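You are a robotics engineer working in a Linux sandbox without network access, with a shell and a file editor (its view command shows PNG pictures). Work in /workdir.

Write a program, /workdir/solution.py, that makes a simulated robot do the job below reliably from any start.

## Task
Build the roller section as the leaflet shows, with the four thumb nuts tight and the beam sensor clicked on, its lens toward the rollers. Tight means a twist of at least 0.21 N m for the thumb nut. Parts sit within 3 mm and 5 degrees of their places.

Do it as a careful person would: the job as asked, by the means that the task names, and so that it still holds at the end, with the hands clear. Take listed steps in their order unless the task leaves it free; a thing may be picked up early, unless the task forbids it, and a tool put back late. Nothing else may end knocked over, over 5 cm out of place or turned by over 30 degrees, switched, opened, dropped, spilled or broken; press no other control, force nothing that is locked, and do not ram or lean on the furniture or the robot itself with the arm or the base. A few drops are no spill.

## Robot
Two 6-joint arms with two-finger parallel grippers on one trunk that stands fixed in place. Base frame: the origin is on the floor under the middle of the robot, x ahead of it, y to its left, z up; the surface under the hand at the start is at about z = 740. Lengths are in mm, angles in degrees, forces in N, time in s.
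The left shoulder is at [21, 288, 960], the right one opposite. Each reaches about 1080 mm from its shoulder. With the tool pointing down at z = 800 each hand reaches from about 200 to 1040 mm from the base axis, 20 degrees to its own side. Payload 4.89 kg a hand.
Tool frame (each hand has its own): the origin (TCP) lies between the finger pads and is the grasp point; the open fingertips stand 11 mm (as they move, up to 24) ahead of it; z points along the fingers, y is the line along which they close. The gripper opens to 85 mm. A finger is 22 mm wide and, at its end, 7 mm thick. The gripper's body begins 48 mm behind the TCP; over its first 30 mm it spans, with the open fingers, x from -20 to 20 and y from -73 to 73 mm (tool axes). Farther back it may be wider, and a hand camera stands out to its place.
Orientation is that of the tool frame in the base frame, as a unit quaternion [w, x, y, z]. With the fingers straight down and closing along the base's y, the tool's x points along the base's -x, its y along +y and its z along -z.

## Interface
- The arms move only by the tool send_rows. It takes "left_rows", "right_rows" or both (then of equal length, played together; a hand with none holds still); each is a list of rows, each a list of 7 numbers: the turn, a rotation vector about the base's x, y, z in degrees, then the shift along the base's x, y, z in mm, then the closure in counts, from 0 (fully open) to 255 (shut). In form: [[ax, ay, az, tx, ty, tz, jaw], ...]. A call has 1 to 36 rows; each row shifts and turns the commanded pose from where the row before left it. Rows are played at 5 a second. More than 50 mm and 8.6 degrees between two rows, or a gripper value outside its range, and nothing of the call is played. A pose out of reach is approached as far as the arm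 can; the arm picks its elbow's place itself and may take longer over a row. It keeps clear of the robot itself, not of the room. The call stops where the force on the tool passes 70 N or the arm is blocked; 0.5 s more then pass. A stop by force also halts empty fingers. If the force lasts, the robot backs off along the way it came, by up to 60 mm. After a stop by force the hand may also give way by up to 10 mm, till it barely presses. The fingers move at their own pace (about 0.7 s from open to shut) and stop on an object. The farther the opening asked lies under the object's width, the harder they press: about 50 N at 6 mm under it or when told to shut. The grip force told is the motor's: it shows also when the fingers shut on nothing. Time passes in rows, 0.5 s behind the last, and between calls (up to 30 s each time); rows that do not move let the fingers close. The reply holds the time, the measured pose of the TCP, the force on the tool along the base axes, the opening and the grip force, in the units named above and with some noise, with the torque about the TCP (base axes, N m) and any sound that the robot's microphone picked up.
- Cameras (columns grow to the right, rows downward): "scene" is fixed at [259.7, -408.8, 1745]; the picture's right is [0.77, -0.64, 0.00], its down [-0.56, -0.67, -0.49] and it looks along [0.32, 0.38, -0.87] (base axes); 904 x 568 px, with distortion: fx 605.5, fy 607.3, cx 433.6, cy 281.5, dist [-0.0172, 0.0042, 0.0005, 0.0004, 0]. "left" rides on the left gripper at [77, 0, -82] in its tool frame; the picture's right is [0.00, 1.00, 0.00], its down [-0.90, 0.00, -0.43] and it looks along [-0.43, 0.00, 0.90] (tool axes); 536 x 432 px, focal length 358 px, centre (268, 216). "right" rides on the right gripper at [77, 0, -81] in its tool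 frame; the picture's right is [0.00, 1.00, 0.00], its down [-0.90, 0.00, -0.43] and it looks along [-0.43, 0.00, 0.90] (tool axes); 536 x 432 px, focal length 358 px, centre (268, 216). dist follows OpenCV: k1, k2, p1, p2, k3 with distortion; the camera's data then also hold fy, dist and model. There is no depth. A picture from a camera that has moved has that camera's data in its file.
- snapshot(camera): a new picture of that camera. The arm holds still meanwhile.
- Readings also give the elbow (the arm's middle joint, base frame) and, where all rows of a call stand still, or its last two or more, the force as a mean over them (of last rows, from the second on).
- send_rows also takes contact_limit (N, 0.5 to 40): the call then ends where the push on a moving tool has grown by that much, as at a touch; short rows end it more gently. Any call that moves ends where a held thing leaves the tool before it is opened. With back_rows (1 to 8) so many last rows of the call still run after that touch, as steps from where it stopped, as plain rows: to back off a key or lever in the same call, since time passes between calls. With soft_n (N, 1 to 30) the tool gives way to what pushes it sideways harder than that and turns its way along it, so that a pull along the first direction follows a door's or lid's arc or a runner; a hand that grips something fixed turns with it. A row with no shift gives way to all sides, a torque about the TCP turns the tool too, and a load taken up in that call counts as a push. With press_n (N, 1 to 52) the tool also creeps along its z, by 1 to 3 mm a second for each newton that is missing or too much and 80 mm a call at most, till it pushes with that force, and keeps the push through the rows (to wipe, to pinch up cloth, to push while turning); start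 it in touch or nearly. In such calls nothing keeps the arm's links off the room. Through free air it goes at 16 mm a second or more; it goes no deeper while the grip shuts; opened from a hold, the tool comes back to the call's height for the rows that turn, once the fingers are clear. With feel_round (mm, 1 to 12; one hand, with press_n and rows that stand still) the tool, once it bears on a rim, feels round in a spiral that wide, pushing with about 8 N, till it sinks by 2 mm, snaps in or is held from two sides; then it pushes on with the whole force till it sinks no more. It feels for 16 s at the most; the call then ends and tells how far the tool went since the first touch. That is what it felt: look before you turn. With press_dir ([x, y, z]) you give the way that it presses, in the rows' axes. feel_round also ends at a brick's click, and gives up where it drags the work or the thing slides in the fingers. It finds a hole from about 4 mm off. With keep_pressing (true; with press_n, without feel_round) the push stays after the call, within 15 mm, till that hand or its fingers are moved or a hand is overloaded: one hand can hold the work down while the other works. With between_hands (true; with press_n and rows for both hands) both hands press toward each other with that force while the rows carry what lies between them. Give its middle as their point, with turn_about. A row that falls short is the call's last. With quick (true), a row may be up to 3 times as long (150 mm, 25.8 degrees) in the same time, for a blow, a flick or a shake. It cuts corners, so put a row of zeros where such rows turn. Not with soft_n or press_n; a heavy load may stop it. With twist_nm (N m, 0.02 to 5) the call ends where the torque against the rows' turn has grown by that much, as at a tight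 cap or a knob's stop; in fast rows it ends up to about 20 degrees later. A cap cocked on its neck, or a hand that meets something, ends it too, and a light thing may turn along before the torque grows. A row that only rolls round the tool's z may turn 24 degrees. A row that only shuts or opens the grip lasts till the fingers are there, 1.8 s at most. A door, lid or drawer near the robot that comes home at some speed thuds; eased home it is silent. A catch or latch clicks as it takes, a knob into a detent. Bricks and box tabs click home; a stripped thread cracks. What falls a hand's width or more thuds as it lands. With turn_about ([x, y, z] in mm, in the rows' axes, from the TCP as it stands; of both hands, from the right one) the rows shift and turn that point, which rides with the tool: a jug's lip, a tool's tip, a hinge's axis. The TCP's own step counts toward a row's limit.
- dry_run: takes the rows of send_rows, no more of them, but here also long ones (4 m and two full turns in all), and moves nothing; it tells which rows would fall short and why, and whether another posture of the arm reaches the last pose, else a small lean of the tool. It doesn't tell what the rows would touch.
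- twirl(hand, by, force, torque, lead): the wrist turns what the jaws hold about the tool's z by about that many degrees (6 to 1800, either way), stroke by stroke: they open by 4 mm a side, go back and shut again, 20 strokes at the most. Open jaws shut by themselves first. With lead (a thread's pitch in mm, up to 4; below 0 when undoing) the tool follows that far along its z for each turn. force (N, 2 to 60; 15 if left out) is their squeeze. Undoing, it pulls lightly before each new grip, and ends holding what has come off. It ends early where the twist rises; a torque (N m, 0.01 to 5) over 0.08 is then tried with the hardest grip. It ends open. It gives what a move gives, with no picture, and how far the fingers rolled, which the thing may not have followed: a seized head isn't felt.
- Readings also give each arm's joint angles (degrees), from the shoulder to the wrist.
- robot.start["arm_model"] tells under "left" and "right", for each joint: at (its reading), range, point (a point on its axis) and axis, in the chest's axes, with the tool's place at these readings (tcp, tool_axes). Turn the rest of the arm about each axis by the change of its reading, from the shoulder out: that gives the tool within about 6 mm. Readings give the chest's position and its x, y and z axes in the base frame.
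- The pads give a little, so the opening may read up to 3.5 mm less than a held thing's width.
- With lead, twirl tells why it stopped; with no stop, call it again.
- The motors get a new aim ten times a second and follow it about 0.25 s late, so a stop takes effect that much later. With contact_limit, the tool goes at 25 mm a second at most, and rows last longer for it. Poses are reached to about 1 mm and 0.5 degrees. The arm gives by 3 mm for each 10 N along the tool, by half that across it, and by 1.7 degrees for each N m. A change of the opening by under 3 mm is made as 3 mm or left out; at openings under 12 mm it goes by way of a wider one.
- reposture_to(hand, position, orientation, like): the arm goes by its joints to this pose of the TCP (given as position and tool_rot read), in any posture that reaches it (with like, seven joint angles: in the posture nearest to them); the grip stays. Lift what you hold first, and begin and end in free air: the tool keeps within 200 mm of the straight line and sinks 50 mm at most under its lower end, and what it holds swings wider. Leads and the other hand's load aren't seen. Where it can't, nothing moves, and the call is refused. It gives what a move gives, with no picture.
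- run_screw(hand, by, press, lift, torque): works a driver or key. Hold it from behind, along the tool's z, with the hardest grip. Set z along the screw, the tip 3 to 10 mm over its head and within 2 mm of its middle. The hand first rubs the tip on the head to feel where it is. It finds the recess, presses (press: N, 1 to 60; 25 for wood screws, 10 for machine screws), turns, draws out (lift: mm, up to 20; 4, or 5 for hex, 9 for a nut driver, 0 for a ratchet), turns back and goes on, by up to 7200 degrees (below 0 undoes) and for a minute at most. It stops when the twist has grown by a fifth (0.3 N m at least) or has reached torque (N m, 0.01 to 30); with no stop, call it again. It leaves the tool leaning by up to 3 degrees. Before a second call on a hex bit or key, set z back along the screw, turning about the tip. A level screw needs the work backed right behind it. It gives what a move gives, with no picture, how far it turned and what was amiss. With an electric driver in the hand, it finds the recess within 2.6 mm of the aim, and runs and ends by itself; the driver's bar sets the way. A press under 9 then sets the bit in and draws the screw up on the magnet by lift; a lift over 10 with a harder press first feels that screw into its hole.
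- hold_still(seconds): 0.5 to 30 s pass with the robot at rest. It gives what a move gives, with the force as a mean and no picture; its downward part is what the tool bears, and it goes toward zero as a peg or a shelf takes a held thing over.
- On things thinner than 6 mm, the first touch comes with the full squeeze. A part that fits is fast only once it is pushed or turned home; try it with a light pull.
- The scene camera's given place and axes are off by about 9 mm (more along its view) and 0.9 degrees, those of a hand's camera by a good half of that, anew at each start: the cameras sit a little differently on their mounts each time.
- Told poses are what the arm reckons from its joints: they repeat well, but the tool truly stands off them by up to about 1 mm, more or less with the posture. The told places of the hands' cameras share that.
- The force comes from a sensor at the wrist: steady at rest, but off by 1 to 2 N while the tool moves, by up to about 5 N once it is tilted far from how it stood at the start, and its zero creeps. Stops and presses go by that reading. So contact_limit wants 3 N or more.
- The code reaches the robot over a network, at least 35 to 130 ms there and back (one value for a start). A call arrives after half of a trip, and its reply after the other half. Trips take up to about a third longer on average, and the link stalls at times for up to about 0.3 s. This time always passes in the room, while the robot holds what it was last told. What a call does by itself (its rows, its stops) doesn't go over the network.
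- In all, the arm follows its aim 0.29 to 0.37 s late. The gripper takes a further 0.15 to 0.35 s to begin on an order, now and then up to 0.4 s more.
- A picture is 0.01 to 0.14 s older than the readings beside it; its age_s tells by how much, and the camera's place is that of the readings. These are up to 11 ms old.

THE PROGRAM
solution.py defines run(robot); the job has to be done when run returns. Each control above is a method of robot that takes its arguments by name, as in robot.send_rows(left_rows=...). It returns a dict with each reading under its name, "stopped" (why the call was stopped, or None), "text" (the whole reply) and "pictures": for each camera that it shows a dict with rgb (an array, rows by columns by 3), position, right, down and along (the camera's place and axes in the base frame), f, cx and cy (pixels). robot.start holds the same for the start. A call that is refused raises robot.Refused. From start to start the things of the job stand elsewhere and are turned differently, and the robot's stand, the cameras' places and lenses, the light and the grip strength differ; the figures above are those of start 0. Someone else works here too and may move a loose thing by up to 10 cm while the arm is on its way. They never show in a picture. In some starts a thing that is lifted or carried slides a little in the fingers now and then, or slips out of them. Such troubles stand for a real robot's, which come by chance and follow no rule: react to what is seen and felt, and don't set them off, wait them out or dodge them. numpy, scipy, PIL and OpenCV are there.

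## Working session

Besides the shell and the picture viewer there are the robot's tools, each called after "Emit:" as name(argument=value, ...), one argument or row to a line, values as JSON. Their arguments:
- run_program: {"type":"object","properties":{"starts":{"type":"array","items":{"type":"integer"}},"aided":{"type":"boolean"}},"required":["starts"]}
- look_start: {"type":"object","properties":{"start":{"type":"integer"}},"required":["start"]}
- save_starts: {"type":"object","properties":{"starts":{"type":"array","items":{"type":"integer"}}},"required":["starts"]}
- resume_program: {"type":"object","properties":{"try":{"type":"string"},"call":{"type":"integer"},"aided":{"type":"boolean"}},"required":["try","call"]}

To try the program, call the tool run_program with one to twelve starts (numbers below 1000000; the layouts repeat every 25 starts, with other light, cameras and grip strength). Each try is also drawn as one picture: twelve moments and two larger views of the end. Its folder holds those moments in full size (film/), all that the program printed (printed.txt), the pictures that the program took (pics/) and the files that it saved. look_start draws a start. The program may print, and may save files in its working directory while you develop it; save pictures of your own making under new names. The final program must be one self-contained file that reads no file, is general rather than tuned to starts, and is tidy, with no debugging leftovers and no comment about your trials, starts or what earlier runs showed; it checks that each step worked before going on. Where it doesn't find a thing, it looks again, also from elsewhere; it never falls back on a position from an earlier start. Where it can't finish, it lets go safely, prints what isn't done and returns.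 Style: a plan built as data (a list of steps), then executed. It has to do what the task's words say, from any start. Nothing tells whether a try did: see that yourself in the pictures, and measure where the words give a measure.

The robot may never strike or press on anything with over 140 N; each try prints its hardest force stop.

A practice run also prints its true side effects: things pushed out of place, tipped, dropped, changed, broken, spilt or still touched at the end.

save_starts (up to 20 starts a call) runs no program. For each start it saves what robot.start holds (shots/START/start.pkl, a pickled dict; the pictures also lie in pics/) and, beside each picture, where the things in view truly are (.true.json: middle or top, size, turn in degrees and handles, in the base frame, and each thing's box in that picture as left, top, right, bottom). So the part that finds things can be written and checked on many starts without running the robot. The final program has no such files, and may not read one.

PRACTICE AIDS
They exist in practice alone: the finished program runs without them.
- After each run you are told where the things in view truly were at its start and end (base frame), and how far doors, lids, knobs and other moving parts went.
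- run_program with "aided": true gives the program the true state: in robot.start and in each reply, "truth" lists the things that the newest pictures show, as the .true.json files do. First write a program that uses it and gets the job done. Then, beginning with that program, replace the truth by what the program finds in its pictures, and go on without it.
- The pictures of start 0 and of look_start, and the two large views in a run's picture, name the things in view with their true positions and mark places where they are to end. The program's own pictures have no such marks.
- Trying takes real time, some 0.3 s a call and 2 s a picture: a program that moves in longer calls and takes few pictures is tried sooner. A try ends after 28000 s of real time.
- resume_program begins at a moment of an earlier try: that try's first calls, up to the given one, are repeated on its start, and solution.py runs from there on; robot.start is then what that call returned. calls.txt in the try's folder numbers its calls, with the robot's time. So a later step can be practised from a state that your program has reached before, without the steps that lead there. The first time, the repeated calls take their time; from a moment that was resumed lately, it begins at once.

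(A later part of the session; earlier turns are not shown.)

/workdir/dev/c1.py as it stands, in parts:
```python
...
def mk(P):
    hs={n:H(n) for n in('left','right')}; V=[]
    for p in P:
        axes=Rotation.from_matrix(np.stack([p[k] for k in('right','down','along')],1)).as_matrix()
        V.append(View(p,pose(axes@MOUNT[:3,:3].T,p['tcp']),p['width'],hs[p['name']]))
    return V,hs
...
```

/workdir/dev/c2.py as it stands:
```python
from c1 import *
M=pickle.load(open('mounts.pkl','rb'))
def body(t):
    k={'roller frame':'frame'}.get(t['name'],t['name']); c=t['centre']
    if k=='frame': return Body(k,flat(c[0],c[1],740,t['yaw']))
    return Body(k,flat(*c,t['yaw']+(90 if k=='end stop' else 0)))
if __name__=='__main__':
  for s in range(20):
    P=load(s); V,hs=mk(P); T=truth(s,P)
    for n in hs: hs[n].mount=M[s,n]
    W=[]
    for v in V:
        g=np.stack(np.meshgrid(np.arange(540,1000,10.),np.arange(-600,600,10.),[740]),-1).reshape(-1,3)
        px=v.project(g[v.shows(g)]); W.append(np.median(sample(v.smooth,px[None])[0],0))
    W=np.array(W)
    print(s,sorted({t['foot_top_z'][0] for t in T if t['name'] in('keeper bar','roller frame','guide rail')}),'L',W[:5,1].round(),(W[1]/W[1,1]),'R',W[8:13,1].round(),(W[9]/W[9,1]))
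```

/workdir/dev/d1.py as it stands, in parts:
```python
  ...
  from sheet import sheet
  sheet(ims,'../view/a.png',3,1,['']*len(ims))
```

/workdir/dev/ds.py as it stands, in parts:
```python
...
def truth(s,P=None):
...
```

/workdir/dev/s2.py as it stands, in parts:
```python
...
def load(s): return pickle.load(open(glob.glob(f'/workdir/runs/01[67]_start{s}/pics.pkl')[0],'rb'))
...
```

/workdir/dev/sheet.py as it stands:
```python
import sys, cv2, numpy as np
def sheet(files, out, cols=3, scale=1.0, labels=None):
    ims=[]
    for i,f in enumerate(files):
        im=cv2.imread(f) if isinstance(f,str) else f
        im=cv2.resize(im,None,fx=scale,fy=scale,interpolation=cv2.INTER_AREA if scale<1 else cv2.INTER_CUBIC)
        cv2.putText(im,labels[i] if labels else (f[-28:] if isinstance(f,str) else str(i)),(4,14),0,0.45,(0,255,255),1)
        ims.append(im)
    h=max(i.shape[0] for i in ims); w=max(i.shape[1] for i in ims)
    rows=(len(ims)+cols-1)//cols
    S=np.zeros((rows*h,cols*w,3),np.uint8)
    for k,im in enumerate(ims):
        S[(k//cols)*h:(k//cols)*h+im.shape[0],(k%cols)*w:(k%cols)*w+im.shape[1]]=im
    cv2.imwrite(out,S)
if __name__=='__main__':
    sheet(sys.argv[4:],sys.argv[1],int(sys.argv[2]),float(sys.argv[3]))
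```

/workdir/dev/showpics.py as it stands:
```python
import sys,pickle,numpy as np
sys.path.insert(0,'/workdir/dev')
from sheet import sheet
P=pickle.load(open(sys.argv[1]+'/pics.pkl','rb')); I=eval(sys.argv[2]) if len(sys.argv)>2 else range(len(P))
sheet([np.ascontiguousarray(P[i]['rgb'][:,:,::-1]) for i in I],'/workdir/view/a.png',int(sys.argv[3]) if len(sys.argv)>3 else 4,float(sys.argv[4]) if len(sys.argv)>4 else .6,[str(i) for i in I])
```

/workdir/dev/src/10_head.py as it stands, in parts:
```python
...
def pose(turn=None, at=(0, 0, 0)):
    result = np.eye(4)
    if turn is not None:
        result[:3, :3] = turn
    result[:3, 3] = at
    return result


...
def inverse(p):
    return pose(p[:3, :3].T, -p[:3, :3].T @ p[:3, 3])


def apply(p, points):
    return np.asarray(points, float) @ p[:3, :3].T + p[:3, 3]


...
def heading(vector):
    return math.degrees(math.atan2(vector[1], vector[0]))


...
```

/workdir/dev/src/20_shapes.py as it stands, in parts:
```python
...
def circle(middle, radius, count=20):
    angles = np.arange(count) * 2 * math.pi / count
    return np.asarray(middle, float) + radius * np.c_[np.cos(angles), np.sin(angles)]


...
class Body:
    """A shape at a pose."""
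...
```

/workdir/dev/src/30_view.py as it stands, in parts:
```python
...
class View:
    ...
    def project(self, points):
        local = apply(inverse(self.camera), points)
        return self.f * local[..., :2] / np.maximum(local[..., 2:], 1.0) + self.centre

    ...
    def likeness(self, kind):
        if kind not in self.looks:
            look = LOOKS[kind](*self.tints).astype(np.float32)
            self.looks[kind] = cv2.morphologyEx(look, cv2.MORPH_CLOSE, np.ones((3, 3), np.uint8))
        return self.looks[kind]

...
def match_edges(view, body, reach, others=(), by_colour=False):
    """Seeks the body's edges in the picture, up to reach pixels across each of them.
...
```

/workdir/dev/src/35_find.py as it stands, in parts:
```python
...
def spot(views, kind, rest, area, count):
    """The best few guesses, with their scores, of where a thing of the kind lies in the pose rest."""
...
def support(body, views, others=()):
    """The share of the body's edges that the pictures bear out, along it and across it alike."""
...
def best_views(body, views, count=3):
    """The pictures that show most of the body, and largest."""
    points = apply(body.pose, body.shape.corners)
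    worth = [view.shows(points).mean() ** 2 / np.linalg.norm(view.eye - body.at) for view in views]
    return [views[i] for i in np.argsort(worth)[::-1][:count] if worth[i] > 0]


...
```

```bash
cd /workdir/dev; cat > d3.py <<'E'
from c2 import *
def setup(s):
    P=load(s); V,hs=mk(P)
    for n in hs: hs[n].mount=M[s,n]
    return P,V,hs,Body('frame',M[s,'left','f'])
def err(b,T):
    c=[t for t in T if t['name']==b.kind]
    if not c: return None
    t=min(c,key=lambda t:np.linalg.norm(b.at-t['centre'])); tb=body(t)
    e=apply(inverse(tb.pose),b.at); dy=(heading(b.pose[:3,0])-heading(tb.pose[:3,0])+90)%180-90
    return np.r_[e,dy if b.kind!='thumb nut' else 0,abs(math.degrees(math.asin(b.pose[2,0])))-t['tilt']]
if __name__=='__main__':
  R=[]
  for s in eval(sys.argv[1]):
    P,V,hs,fr=setup(s); T=truth(s,P); t0=time.time()
    for k,S in SEARCH.items():
        if k=='frame': continue
        for rest in S.rests:
          for sc,b in spot(V,k,rest,BENCH,S.count+4):
            W=best_views(b,V); fit(b,W,S.leeway,[fr]); su=support(b,W,[fr]); R.append((s,k,sc,su,b.pose,err(b,T)))
    print(s,'%.0fs'%(time.time()-t0),end=' ',flush=True)
  pickle.dump(R,open(sys.argv[2],'wb'))
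E
export OMP_NUM_THREADS=1 OPENBLAS_NUM_THREADS=1; python3 d3.py "range(10)" /tmp/a.pkl & python3 d3.py "range(10,20)" /tmp/b.pkl; wait; cat > d4.py <<'E'
import pickle,numpy as np,collections
np.set_printoptions(precision=2, suppress=True, linewidth=170)
R=pickle.load(open('/tmp/a.pkl','rb'))+pickle.load(open('/tmp/b.pkl','rb'))
N={'leaflet':1,'tray':2,'lane roller':7,'brake roller':1,'keeper bar':2,'guide rail':2,'thumb nut':4,'end stop':1,'beam sensor':1}
for k,n in N.items():
    print('==',k); lo=[];hi=[];E=[]
    for s in range(20):
        c=sorted([r for r in R if r[0]==s and r[1]==k],key=lambda r:-r[2]*r[3]); u=[]
        for r in c:
            if all(np.linalg.norm(r[4][:3,3]-q[4][:3,3])>10 or (k=='tray' and abs(r[4][:3,0]@q[4][:3,0])<.7) for q in u): u.append(r)
        lo.append('%d/%d'%(u[n-1][2]*100,u[n-1][3]*100) if len(u)>=n else '-'); hi.append('%d/%d'%(u[n][2]*100,u[n][3]*100) if len(u)>n else '-')
        for r in u[:n]:
            if r[5] is not None and not(k=='thumb nut' and np.abs(r[5]).max()>30):
                if np.abs(r[5]).max()>2.2: print('  bad',s,r[4][:3,3].round(),r[5],'%.2f %.2f'%r[2:4])
                else: E.append(r[5])
    print(' last',*lo); print(' next',*hi)
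    if E: print(' err',np.mean(E,0),np.std(E,0))
E
python3 d4.py
```

```text
0 7s 10 7s 1 7s 11 6s 2 6s 12 7s 13 7s 3 7s 14 6s 4 7s 15 6s 5 7s 16 7s 6 7s 17 6s 7 7s 18 6s 8 7s 19 6s 9 6s == leaflet
 last 65/50 70/44 61/40 72/49 68/45 72/52 72/68 58/51 73/39 72/50 69/44 72/44 73/54 65/48 72/49 72/51 63/62 72/42 70/44 73/76
 next 36/17 37/27 39/25 35/27 36/22 39/32 37/17 39/21 40/16 37/26 36/26 37/20 37/27 35/29 33/8 34/17 39/22 37/25 40/25 44/13
== tray
 last 57/69 55/62 50/60 63/49 77/36 64/39 65/34 54/56 62/71 48/58 53/53 71/39 72/50 51/55 60/46 75/45 69/44 65/45 70/44 84/31
 next 68/23 64/35 89/28 73/26 52/53 70/14 73/26 68/31 53/35 55/25 25/59 76/25 57/31 55/29 68/25 81/23 55/47 74/24 77/31 60/28
== lane roller
  bad 0 [ 773. -299.  759.] [-0.4   0.7  -4.92  0.43  3.01] 0.70 0.79
  bad 0 [ 616. -100.  762.] [-202.05  -96.23   -2.44    4.63    0.  ] 0.59 0.30
  bad 1 [ 631. -503.  751.] [ 0.17 -2.42 -0.91  2.68  0.64] 0.85 0.59
  bad 2 [913. 432. 755.] [0.27 3.72 3.02 2.28 1.49] 0.75 0.59
  bad 2 [858. 395. 759.] [ 0.38  3.32 -4.68  0.3   0.94] 0.75 0.54
  bad 2 [1003. -232.  752.] [  5.33  -5.77   0.15  -0.78 -69.26] 0.60 0.36
  bad 2 [ 617. -256.  757.] [  45.32 -135.47   -6.99    2.59    0.42] 0.72 0.25
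  bad 3 [ 897. -278.  761.] [-0.24  1.55 -3.47  1.74  1.7 ] 0.79 0.68
  bad 3 [ 547. -141.  750.] [  0.19  -0.26  -1.74   0.66 -51.45] 0.66 0.47
  bad 4 [ 562. -380.  746.] [-99.22  -7.13 -14.23   2.16   1.46] 0.64 0.35
  bad 5 [861. 406. 761.] [ 0.54  1.6  -2.51 -1.65  2.39] 0.68 0.72
  bad 5 [ 879. -285.  759.] [-2.31  3.3  -5.38  0.25  0.63] 0.74 0.63
  bad 5 [580. 391. 754.] [   0.84    0.9     2.34    0.03 -157.16] 0.58 0.54
  bad 5 [578. -89. 754.] [   0.68    3.36    1.97   -2.32 -154.94] 0.59 0.36
  bad 6 [ 861. -294.  762.] [-0.65  1.54 -2.36  0.45  0.61] 0.72 0.74
  bad 6 [ 624. -427.  749.] [ 0.87 -2.36 -3.26  1.34  2.04] 0.76 0.55
  bad 6 [748. 349. 759.] [-4.45  1.42 -5.2   0.01  1.1 ] 0.74 0.54
  bad 6 [914. 378. 755.] [ 0.42  4.23  3.21 -3.91  1.94] 0.74 0.38
  bad 6 [ 638. -135.  749.] [129.35  21.44 -10.83   7.86 -44.2 ] 0.58 0.30
  bad 7 [ 678. -243.  759.] [-0.6  -4.3   6.97  2.99  2.43] 0.69 0.39
  bad 7 [711. 302. 749.] [ 32.42 -81.2  -14.94   1.72   1.19] 0.75 0.25
  bad 8 [803. 347. 762.] [-2.34  0.42 -1.62 -0.44  0.98] 0.74 0.65
  bad 8 [ 976. -265.  751.] [ 0.33  3.76 -0.67  1.1   0.66] 0.75 0.60
  bad 8 [ 614. -280.  759.] [  -8.51 -140.5    -5.15   -1.2     0.17] 0.66 0.28
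  bad 9 [ 860. -295.  762.] [ 0.12  0.95 -2.49 -0.99  1.6 ] 0.75 0.67
  bad 10 [870. 329. 756.] [-2.54 -0.64  0.72 -1.12  1.93] 0.78 0.60
  bad 10 [575. 229. 760.] [ 63.06 -64.68  -4.4   -3.93   0.39] 0.76 0.29
  bad 11 [858. 279. 761.] [-0.31  1.85 -2.93 -1.79  2.21] 0.71 0.67
  bad 11 [ 776. -399.  755.] [-0.77 -1.94 -1.59  2.2   2.46] 0.70 0.61
  bad 11 [710. 296. 753.] [ 0.35  3.04  0.7  -1.41  0.87] 0.70 0.54
  bad 11 [ 814. -455.  750.] [ 30.89 -61.96  -7.03  -9.04   0.98] 0.52 0.30
  bad 12 [ 865. -371.  756.] [ 0.76 -1.99  3.52  1.55  2.36] 0.80 0.71
  bad 12 [ 697. -294.  760.] [-0.9  -0.16 -3.63  0.22  1.36] 0.75 0.64
  bad 12 [887. 147. 757.] [-0.51  7.6   4.65 -4.81  4.42] 0.71 0.49
  bad 12 [534. 295. 753.] [-56.4   17.67  -6.05  70.     0.79] 0.64 0.22
  bad 13 [645. 331. 765.] [-4.04 -0.18  1.06  0.15  0.41] 0.67 0.66
  bad 13 [ 953. -292.  752.] [ 1.5  -3.34  0.4   2.88  2.  ] 0.81 0.43
  bad 14 [ 739. -287.  761.] [-1.49  0.74 -3.03  0.53  2.06] 0.71 0.68
  bad 14 [ 709. -429.  752.] [-0.25 -2.42  0.49  2.59  1.05] 0.84 0.54
  bad 14 [601. 318. 747.] [  23.48 -132.44  -17.06   -0.33    0.27] 0.75 0.37
  bad 15 [650. -99. 753.] [   0.48    0.32   -0.25   -0.24 -101.86] 0.65 0.84
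  bad 15 [992. 352. 752.] [-0.02 -2.82 -0.09  1.2   0.02] 0.81 0.48
  bad 15 [657. 291. 758.] [ 80.09 -63.06  -5.77  -1.5    0.12] 0.69 0.25
  bad 16 [737. 375. 756.] [ 0.3  -4.61  3.81  3.11  1.79] 0.79 0.59
  bad 16 [ 850. -242.  757.] [-3.08  3.48 -6.84  0.17  0.53] 0.74 0.56
  bad 16 [701.  83. 757.] [294.79  -5.44   4.88   6.56   0.17] 0.63 0.32
  bad 17 [911. 406. 755.] [-0.09 -0.15  0.22 -0.11 -3.56] 0.73 0.82
  bad 17 [708. 382. 765.] [-2.71 -0.7   0.57  0.15  0.75] 0.60 0.65
  bad 17 [ 580. -225.  752.] [  -1.15   -0.3    -0.01   -0.34 -134.87] 0.70 0.54
  bad 17 [ 520. -447.  755.] [ 0.71 -1.33  2.73 -0.88  1.28] 0.57 0.59
  bad 17 [1044. -286.  751.] [-2.18  0.36 -1.1   0.49  2.69] 0.79 0.33
  bad 17 [629. 143. 748.] [-121.23   30.84  -12.37  -15.3     5.92] 0.53 0.28
  bad 18 [ 778. -334.  760.] [ 1.95  1.74 -3.7   0.49  0.73] 0.72 0.61
  bad 18 [ 691. -384.  758.] [ 0.44  0.17  1.99  0.49 -3.99] 0.61 0.65
  bad 19 [ 952. -251.  755.] [-0.23 -0.5   0.45 -0.33 -2.56] 0.75 0.63
  bad 19 [662. 591. 757.] [ 0.64 -3.    5.27 -0.82  2.2 ] 0.86 0.53
  bad 19 [702. 316. 758.] [   5.59    6.21    5.79   -0.46 -133.16] 0.57 0.35
  bad 19 [ 679. -136.  753.] [-34.52 -85.35 -11.44  18.22   0.45] 0.68 0.20
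 last 59/30 84/58 71/24 65/47 64/35 59/36 57/30 75/24 66/28 65/69 76/28 52/30 63/21 80/43 74/36 69/24 63/32 53/27 61/64 68/20
 next 64/23 72/28 57/29 74/28 61/20 69/27 51/29 70/22 64/21 80/26 65/22 53/23 63/21 72/33 60/33 65/25 53/35 53/23 67/29 63/20
 err [-0.14 -0.11  0.09  0.05  0.27] [0.6  0.6  0.8  0.48 0.35]
== brake roller
  bad 9 [ 803. -298.  765.] [ 2.65 -0.48  1.11  0.96  2.13] 0.79 0.55
  bad 13 [ 814. -291.  764.] [-0.29 -2.41  0.25 -0.38  2.02] 0.78 0.41
 last 83/85 78/70 82/52 79/69 80/65 80/76 77/73 76/62 79/50 78/54 78/60 86/73 85/81 78/40 78/49 86/73 82/86 79/60 82/66 80/63
 next 27/24 24/19 30/26 30/21 31/13 32/29 32/22 20/14 34/19 32/21 28/18 21/22 28/18 26/27 36/25 22/12 20/14 34/25 23/18 20/22
 err [-0.06  0.08  0.31  0.06  0.51] [0.64 0.58 0.89 0.4  0.48]
== keeper bar
 last 86/93 87/95 81/67 84/87 74/79 87/94 61/80 93/86 90/95 92/91 86/82 57/87 82/92 87/96 90/94 80/88 68/85 66/89 91/85 90/94
 next 40/18 40/42 56/32 61/24 58/17 49/21 63/35 42/24 63/27 61/24 64/32 54/39 61/45 51/30 60/19 61/32 39/43 62/27 61/29 64/33
 err [ 0.1  -0.07  0.11 -0.02  0.03] [0.51 0.51 0.15 0.28 0.03]
== guide rail
  bad 13 [511. 252. 754.] [-6.02  0.08  0.08  0.09  0.  ] 0.56 0.38
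 last 64/89 77/88 71/81 79/77 92/73 49/86 78/75 89/82 74/86 73/83 88/72 71/88 87/85 55/38 71/81 74/86 86/92 73/72 80/88 73/84
 next 28/33 38/18 39/20 32/16 38/19 39/24 35/22 41/26 63/17 37/20 37/14 49/18 38/21 35/21 53/19 34/19 56/21 37/17 40/31 39/19
 err [-0.05 -0.1   0.03  0.    0.04] [0.45 0.41 0.2  0.31 0.03]
== thumb nut
  bad 1 [558. 416. 748.] [1.17 5.25 0.04 0.   0.  ] 0.67 0.48
  bad 2 [552. 558. 748.] [-4.55  1.12 -0.    0.    0.  ] 0.75 0.46
  bad 2 [568. 470. 748.] [-1.88 -5.69  0.04  0.    0.  ] 0.68 0.41
  bad 3 [597. 563. 748.] [ 6.58 -2.24  0.03  0.    0.  ] 0.67 0.30
  bad 6 [596. 429. 748.] [ 4.52 -3.92 -0.01  0.    0.  ] 0.57 0.37
  bad 7 [914. 512. 748.] [ 0.63 -4.36 -0.05  0.    0.  ] 0.62 0.47
  bad 8 [610. 415. 748.] [-5.54  3.25  0.07  0.    0.  ] 0.54 0.39
  bad 9 [537. 439. 748.] [-4.46  2.16  0.02  0.    0.  ] 0.66 0.43
  bad 9 [591. 491. 748.] [4.09 2.21 0.   0.   0.  ] 0.69 0.31
  bad 10 [ 501. -457.  748.] [-6.43 -1.1  -0.03  0.    0.  ] 0.57 0.35
  bad 10 [564. 403. 748.] [-6.19  1.99  0.06  0.    0.  ] 0.54 0.35
  bad 13 [584. 499. 748.] [-2.37  0.52  0.13  0.    0.  ] 0.80 0.44
  bad 17 [535. 443. 748.] [-4.62  0.19  0.03  0.    0.  ] 0.63 0.47
  bad 17 [585. 431. 748.] [ 5.76 -3.21  0.02  0.    0.  ] 0.62 0.46
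  bad 18 [ 597. -433.  748.] [-5.79 -3.83  0.02  0.    0.  ] 0.66 0.45
  bad 19 [611. 516. 748.] [ 5.88 -0.23 -0.    0.    0.  ] 0.66 0.52
  bad 19 [ 592. -310.  748.] [-1.2   6.78  0.02  0.    0.  ] 0.56 0.39
 last 58/41 59/43 68/11 69/10 66/9 56/41 62/8 64/32 54/10 69/31 51/22 54/23 70/13 71/48 55/21 53/18 56/31 55/19 60/11 55/39
 next 60/39 56/26 65/9 70/10 69/7 53/31 55/9 72/15 58/8 69/12 51/10 53/23 67/11 56/20 60/14 62/12 68/10 65/12 67/9 56/20
 err [ 0.21 -0.17  0.07  0.    0.  ] [0.78 1.05 0.08 0.   0.  ]
== end stop
  bad 0 [ 953. -136.  768.] [-15.35  11.07   0.11  10.22   0.02] 0.38 0.17
  bad 1 [932. -74. 768.] [15.64  2.51 -0.04 -3.36  0.01] 0.38 0.24
  bad 2 [987.  76. 768.] [ 0.03 11.29 -0.01  8.57  0.03] 0.35 0.30
  bad 3 [929. 132. 768.] [-15.55  -0.13   0.03  -1.88   0.  ] 0.43 0.36
  bad 4 [ 932. -265.  768.] [ 4.72 -0.58  0.1   0.17  0.01] 0.53 0.31
  bad 6 [964.  18. 768.] [-15.82  -1.04  -0.04   0.13   0.02] 0.44 0.40
  bad 7 [1027.  -25.  768.] [-16.86 -15.98   0.04  -2.2    0.03] 0.44 0.25
  bad 8 [920. -61. 768.] [-16.82  -1.4    0.02  -1.92   0.  ] 0.41 0.20
  bad 10 [ 877. -114.  768.] [-16.27  -0.43   0.11   1.51   0.03] 0.44 0.35
  bad 11 [1049.  -71.  768.] [-5.8  22.75 -0.04 -1.3   0.02] 0.38 0.22
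  bad 12 [881. -63. 768.] [-9.28  0.24  0.12  0.21  0.04] 0.40 0.37
  bad 13 [881.  79. 768.] [16.41  6.75  0.06 -9.23  0.02] 0.43 0.21
  bad 15 [ 966. -100.  768.] [-15.43   9.25  -0.05   7.5    0.  ] 0.40 0.13
  bad 16 [1034.   30.  768.] [ -0.65 -16.04   0.01  -2.82   0.02] 0.43 0.22
  bad 17 [978. -93. 768.] [-16.36  -1.    -0.07   1.88   0.02] 0.42 0.37
  bad 18 [1006. -363.  768.] [-3.88  0.52  0.18  0.53  0.01] 0.47 0.40
  bad 19 [983.  96. 768.] [15.57 -1.01 -0.34 -0.46  0.02] 0.35 0.29
 last 38/17 38/24 35/29 43/36 52/30 60/83 43/40 44/24 40/20 51/78 43/34 38/22 39/36 42/20 46/74 40/12 43/22 42/36 46/40 35/29
 next 31/19 41/17 42/19 20/3 29/32 20/16 35/18 32/14 24/5 26/10 25/4 44/17 46/18 22/12 31/26 24/19 30/17 35/25 36/39 21/12
 err [-0.23 -0.07 -0.04 -0.16  0.03] [0.17 0.31 0.05 0.44 0.01]
== beam sensor
 last 68/86 83/86 77/79 81/81 80/76 67/85 82/77 75/84 91/74 77/84 88/71 76/91 89/93 80/87 75/83 73/73 69/84 84/85 73/82 83/83
 next 31/22 23/48 24/24 23/15 39/28 32/26 - 24/30 30/26 21/21 24/18 - - 26/28 - 21/25 - - - -
```

```bash
cd /workdir/dev; cat > d5.py <<'E'
from d3 import *
def crop(v,b,half=45,sc=4,kind=None,draw=True,reach=2):
    q=v.project(b.at); x,y=int(q[0]),int(q[1])
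    out=[]
    for im in ([v.rgb[:,:,::-1]]+([np.repeat(v.likeness(kind)[:,:,None]*255,3,2)] if kind else [])):
        im=cv2.copyMakeBorder(im.astype(np.uint8),200,200,200,200,0)[y+200-half:y+200+half,x+200-half:x+200+half]
        out.append(cv2.resize(im,None,fx=sc,fy=sc,interpolation=cv2.INTER_CUBIC))
    if draw:
        m=match_edges(v,b,reach)
        for p,ms,w in zip(v.project(m.points),m.miss,m.weight):
            cv2.circle(out[-1],tuple(((p-[x-half,y-half]+.5)*sc*16-8).astype(int)),20,(255,0,255) if w<.3 else (0,200,0) if abs(ms)<1 else (0,0,255),-1,cv2.LINE_AA,4)
    return np.hstack(out)
if __name__=='__main__':
    ims=[]
    for s in (2,3,9,13,17,19):
        P,V,hs,fr=setup(s); T=truth(s,P)
        for t in [t for t in T if t['name']=='thumb nut'][:2]:
            b=body(t)
            for v in best_views(b,V,2): ims.append(crop(v,b,26,4,'thumb nut'))
    from sheet import sheet
    sheet(ims,'../view/a.png',4,1,['']*99)
E
python3 d5.py
```

```text
(no output)
```

View /workdir/view/a.png

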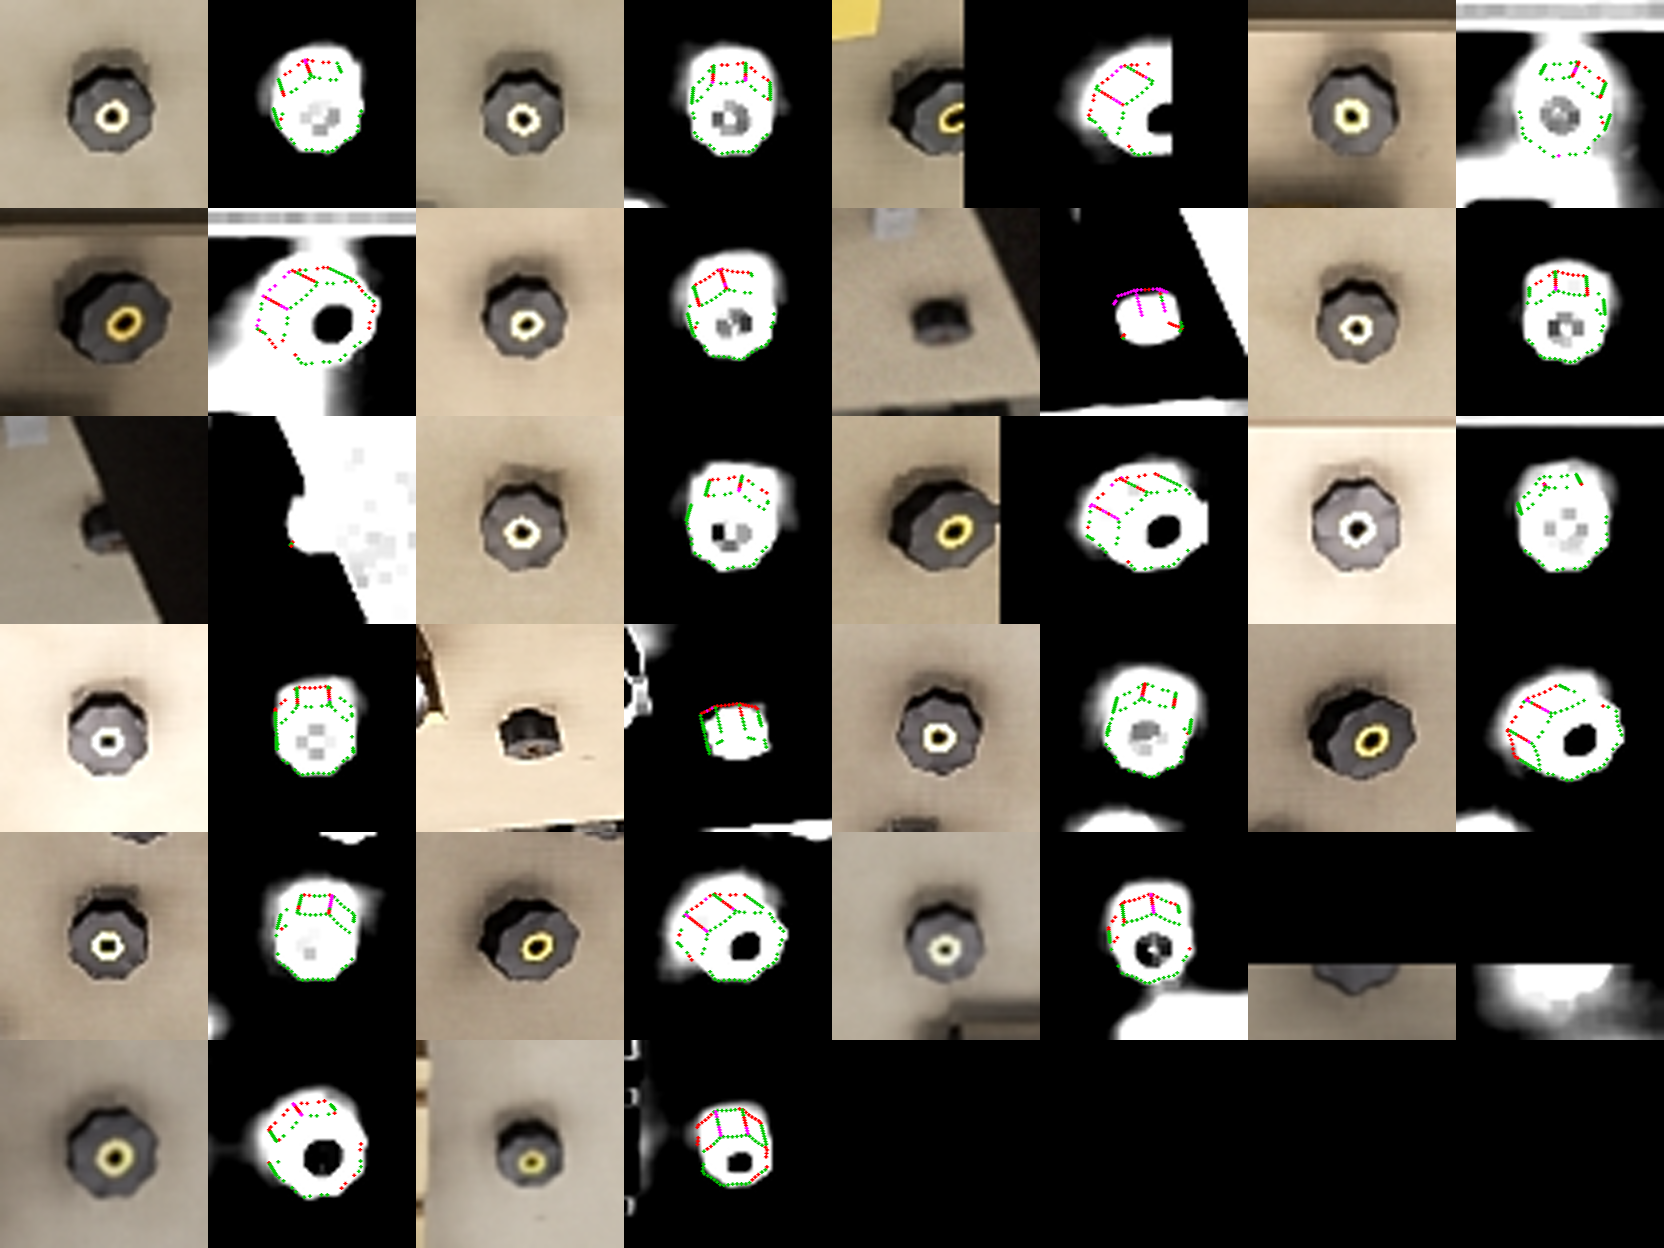

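```bash
cd /workdir/dev; cat > d6.py <<'E'
from d5 import *
ims=[]
for s,xy in ((1,(631,-503)),(2,(913,432)),(7,(678,-243)),(12,(887,147)),(13,(953,-292)),(16,(850,-242)),(17,(1044,-286)),(19,(702,316)),(6,(748,349))):
    P,V,hs,fr=setup(s); T=truth(s,P)
    t=min([t for t in T if t['name']=='lane roller'],key=lambda t:np.hypot(*np.subtract(t['centre'][:2],xy))); b=body(t)
    for v in best_views(b,V,2): ims.append(crop(v,b,105,1.5,'lane roller',draw=False))
from sheet import sheet
sheet(ims,'../view/a.png',3,1,['']*99)
E
python3 d6.py
```

```text
(no output)
```

View /workdir/view/a.png

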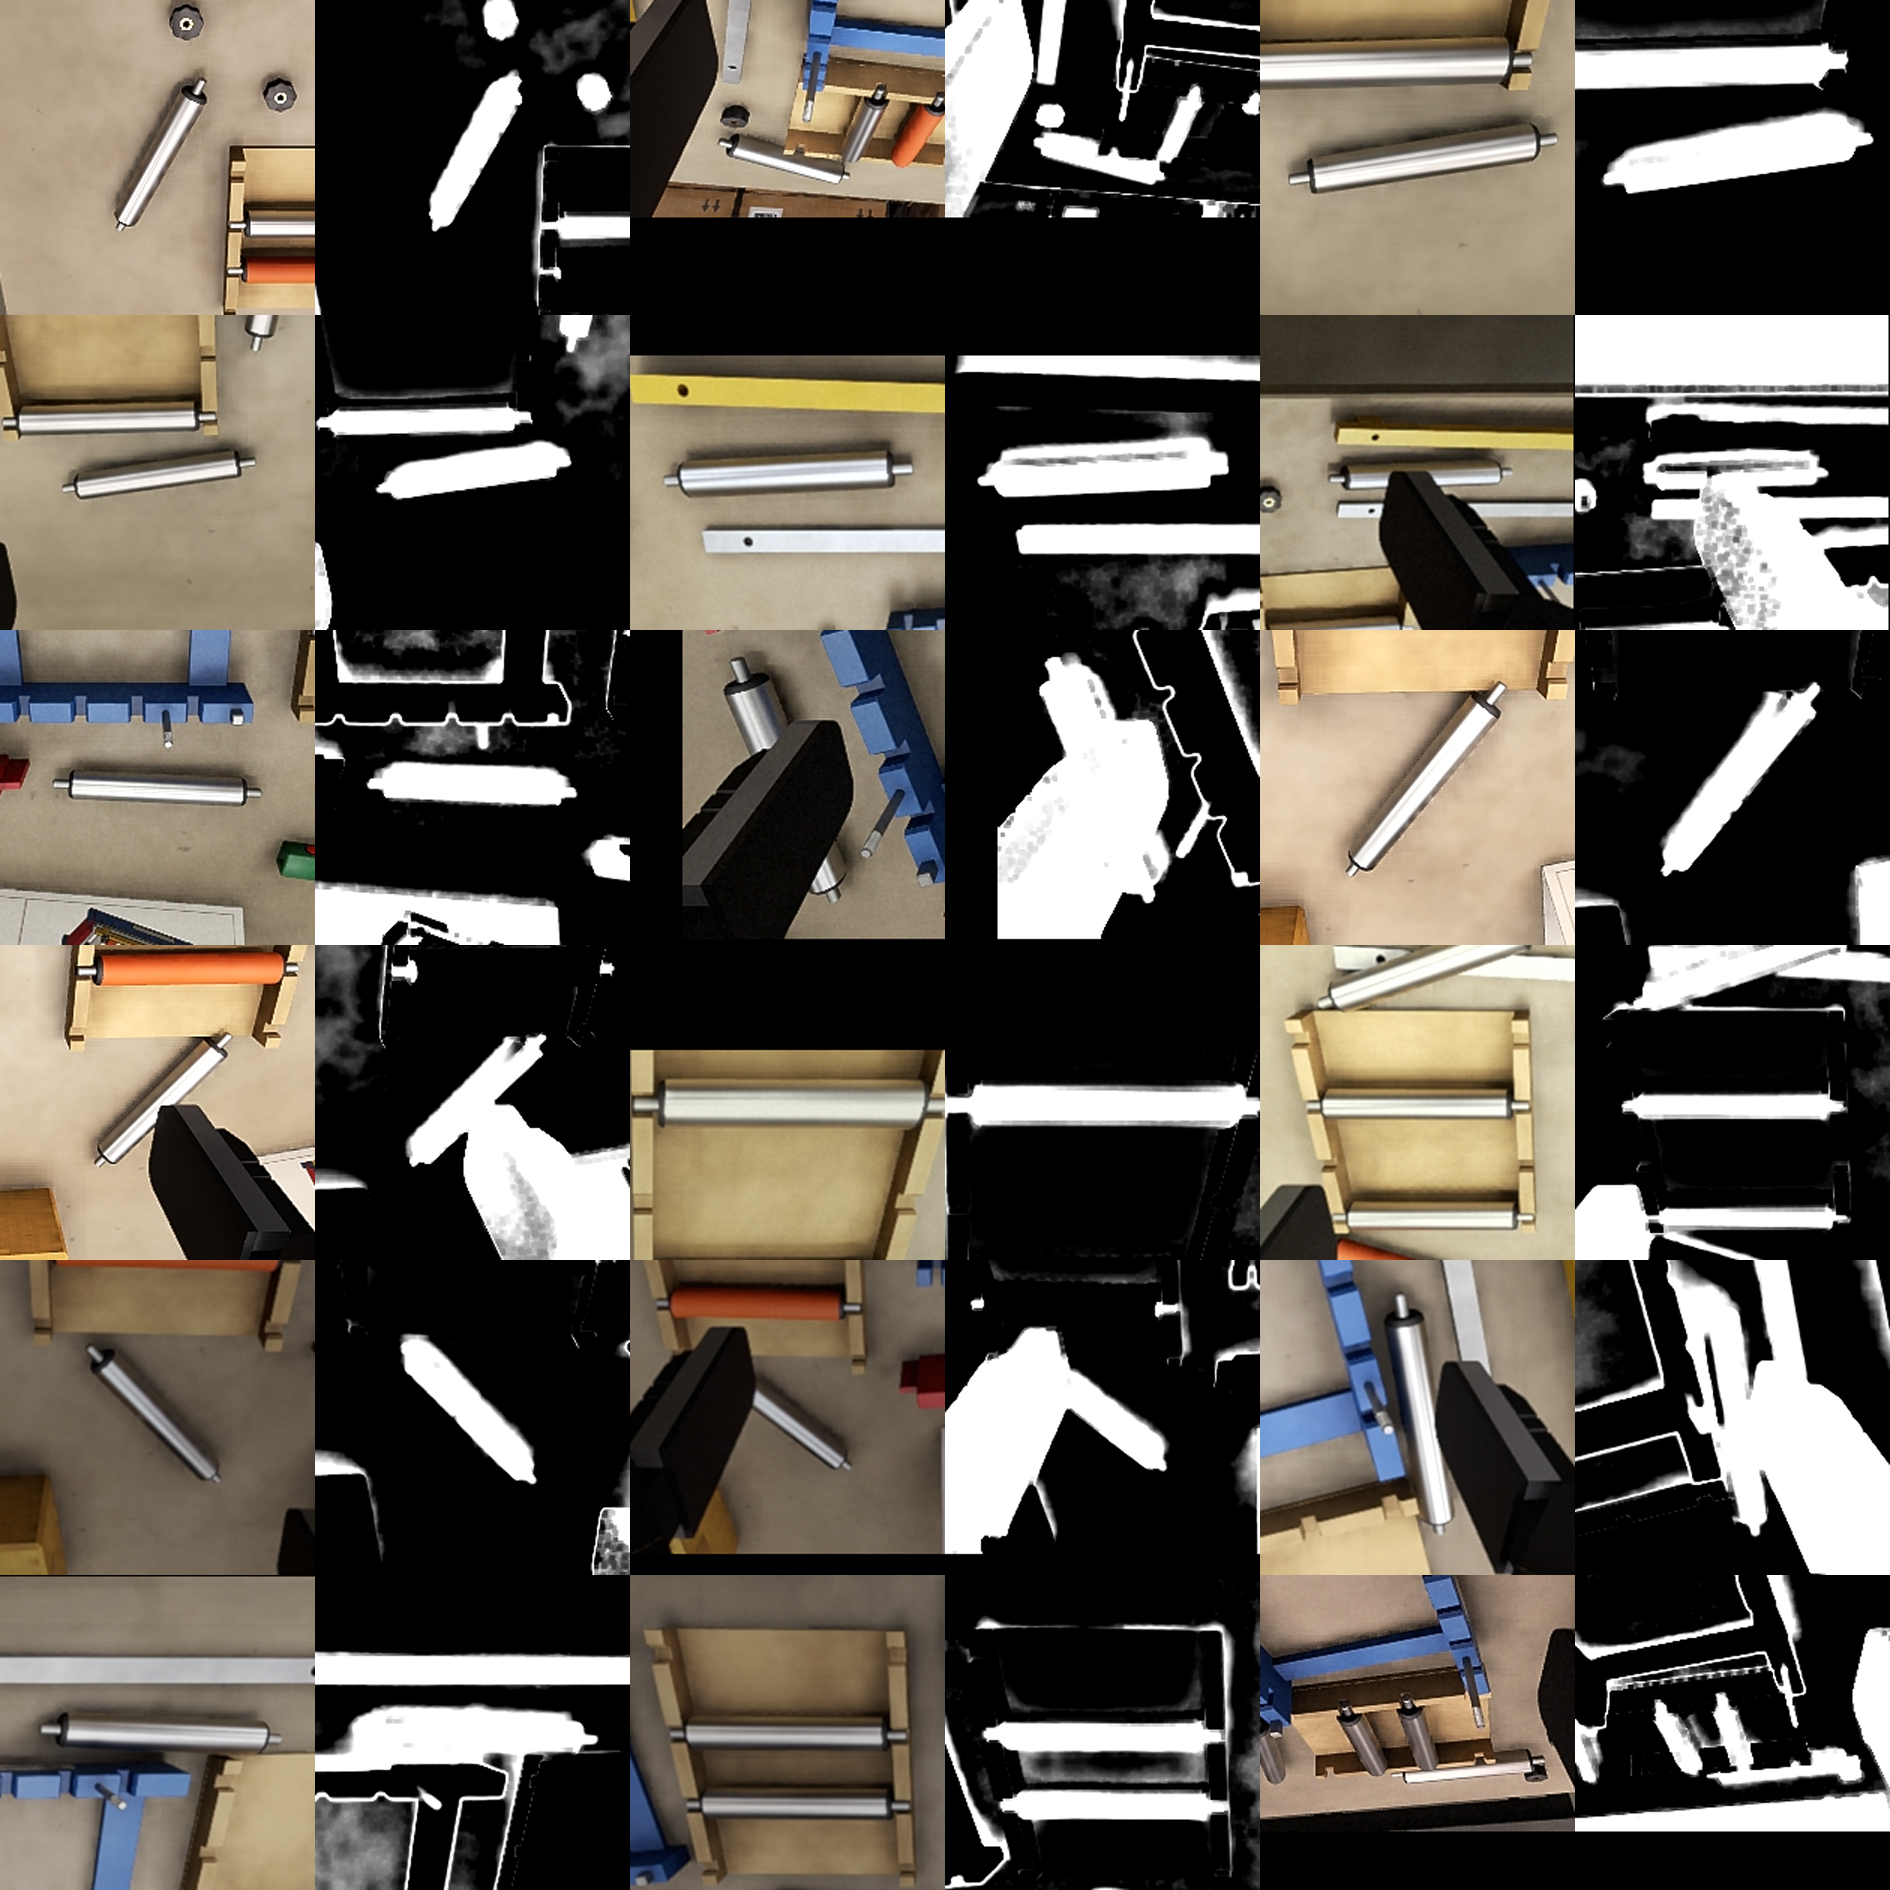

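```bash
cd /workdir; python3 - <<'E'
import pickle,glob
for d in ('005','006','010','011','012','013','014','015'):
    try: P=pickle.load(open(f'runs/{d}_start0/pics.pkl','rb')); print(d,[(i,p.get('name','')[:1],int(p['tcp'][2]) if 'tcp' in p else 0,int(p.get('width',0))) for i,p in enumerate(P)])
    except Exception as e: print(d,e)
E
python3 dev/showpics.py runs/011_start0 "range(min(12,len(P)))" 4 0.85
```

```text
005 [(0, 'l', 1029, 85), (1, 'l', 932, 85), (2, 'l', 935, 85), (3, 'l', 904, 85), (4, 'l', 928, 85), (5, 'l', 932, 85), (6, 'l', 939, 85), (7, 'l', 932, 85), (8, 'l', 932, 85), (9, 'l', 851, 85), (10, 'l', 871, 85), (11, 'l', 855, 85), (12, 'l', 932, 85), (13, 'l', 865, 85), (14, 'l', 905, 85), (15, 'l', 824, 85), (16, 'l', 836, 85), (17, 'l', 909, 85), (18, 'l', 812, 85), (19, 'l', 835, 85), (20, 'l', 825, 85), (21, 'l', 920, 85), (22, 'l', 903, 85), (23, 'l', 900, 85), (24, 'l', 900, 72), (25, 'l', 900, 58), (26, 'l', 900, 45), (27, 'l', 900, 35), (28, 'l', 900, 28), (29, 'l', 900, 21), (30, 'l', 900, 15), (31, 'l', 900, 8), (32, 'l', 900, 0), (33, 'l', 935, 0)]
006 [(0, 'l', 765, 27), (1, 'l', 764, 15), (2, 'l', 894, 15), (3, 'l', 885, 15), (4, 's', 0, 0), (5, 'l', 864, 15), (6, 'l', 839, 15), (7, 'l', 839, 25), (8, 'l', 940, 25), (9, 'l', 777, 29), (10, 'l', 777, 15), (11, 'l', 908, 15), (12, 'l', 899, 15), (13, 's', 0, 0), (14, 'l', 878, 15), (15, 'l', 866, 15), (16, 'l', 866, 25), (17, 'l', 967, 25), (18, 'l', 767, 40), (19, 'l', 767, 25), (20, 'l', 897, 25), (21, 'l', 883, 25), (22, 'l', 867, 25), (23, 'l', 863, 25), (24, 'l', 858, 0), (25, 'l', 858, 0), (26, 'l', 858, 0), (27, 'l', 858, 0), (28, 'l', 858, 0), (29, 'l', 958, 0), (30, 'l', 880, 0)]
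010 [(0, 'l', 805, 36), (1, 'l', 901, 24), (2, 'l', 814, 24), (3, 'l', 793, 24), (4, 'l', 853, 32), (5, 'l', 805, 36), (6, 'l', 900, 24), (7, 'l', 814, 24), (8, 'l', 792, 24), (9, 'l', 852, 32), (10, 'l', 896, 15), (11, 'l', 866, 15), (12, 'l', 812, 15), (13, 'l', 908, 23), (14, 'l', 908, 15), (15, 'l', 878, 15), (16, 'l', 831, 15), (17, 'l', 929, 22), (18, 'l', 917, 0), (19, 'l', 868, 0), (20, 'l', 859, 0), (21, 'l', 859, 0), (22, 'l', 859, 0), (23, 'l', 859, 0), (24, 'l', 859, 0), (25, 'l', 859, 0), (26, 'l', 859, 0), (27, 'l', 899, 0)]
011 [(0, 'l', 900, 40), (1, 'l', 797, 40), (2, 'l', 916, 25), (3, 'l', 867, 25), (4, 'l', 854, 25), (5, 'l', 853, 38), (6, 'l', 852, 38), (7, 'l', 850, 38), (8, 'l', 850, 38), (9, 'l', 899, 38)]
012 [Errno 2] No such file or directory: 'runs/012_start0/pics.pkl'
013 []
014 [(0, 'r', 797, 35), (1, 'r', 918, 25), (2, 'r', 869, 25), (3, 's', 0, 0), (4, 'r', 863, 25), (5, 'r', 861, 25), (6, 'r', 859, 25), (7, 'r', 858, 25), (8, 'r', 856, 25), (9, 'r', 857, 25), (10, 'r', 936, 35), (11, 'r', 884, 39), (12, 'r', 828, 39), (13, 'r', 904, 18), (14, 'r', 843, 18), (15, 's', 0, 0), (16, 'r', 810, 18), (17, 'r', 880, 28), (18, 'l', 850, 85), (19, 'l', 854, 85), (20, 'l', 852, 85)]
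015 [(0, 'l', 802, 42), (1, 'l', 907, 25), (2, 'l', 777, 25), (3, 's', 0, 0), (4, 'l', 837, 40), (5, 'l', 802, 43), (6, 'l', 897, 25), (7, 'l', 779, 25), (8, 's', 0, 0), (9, 'l', 839, 40), (10, 'l', 819, 40), (11, 'l', 914, 25), (12, 'l', 847, 25), (13, 'l', 830, 25), (14, 'l', 906, 40), (15, 'l', 890, 40)]
```

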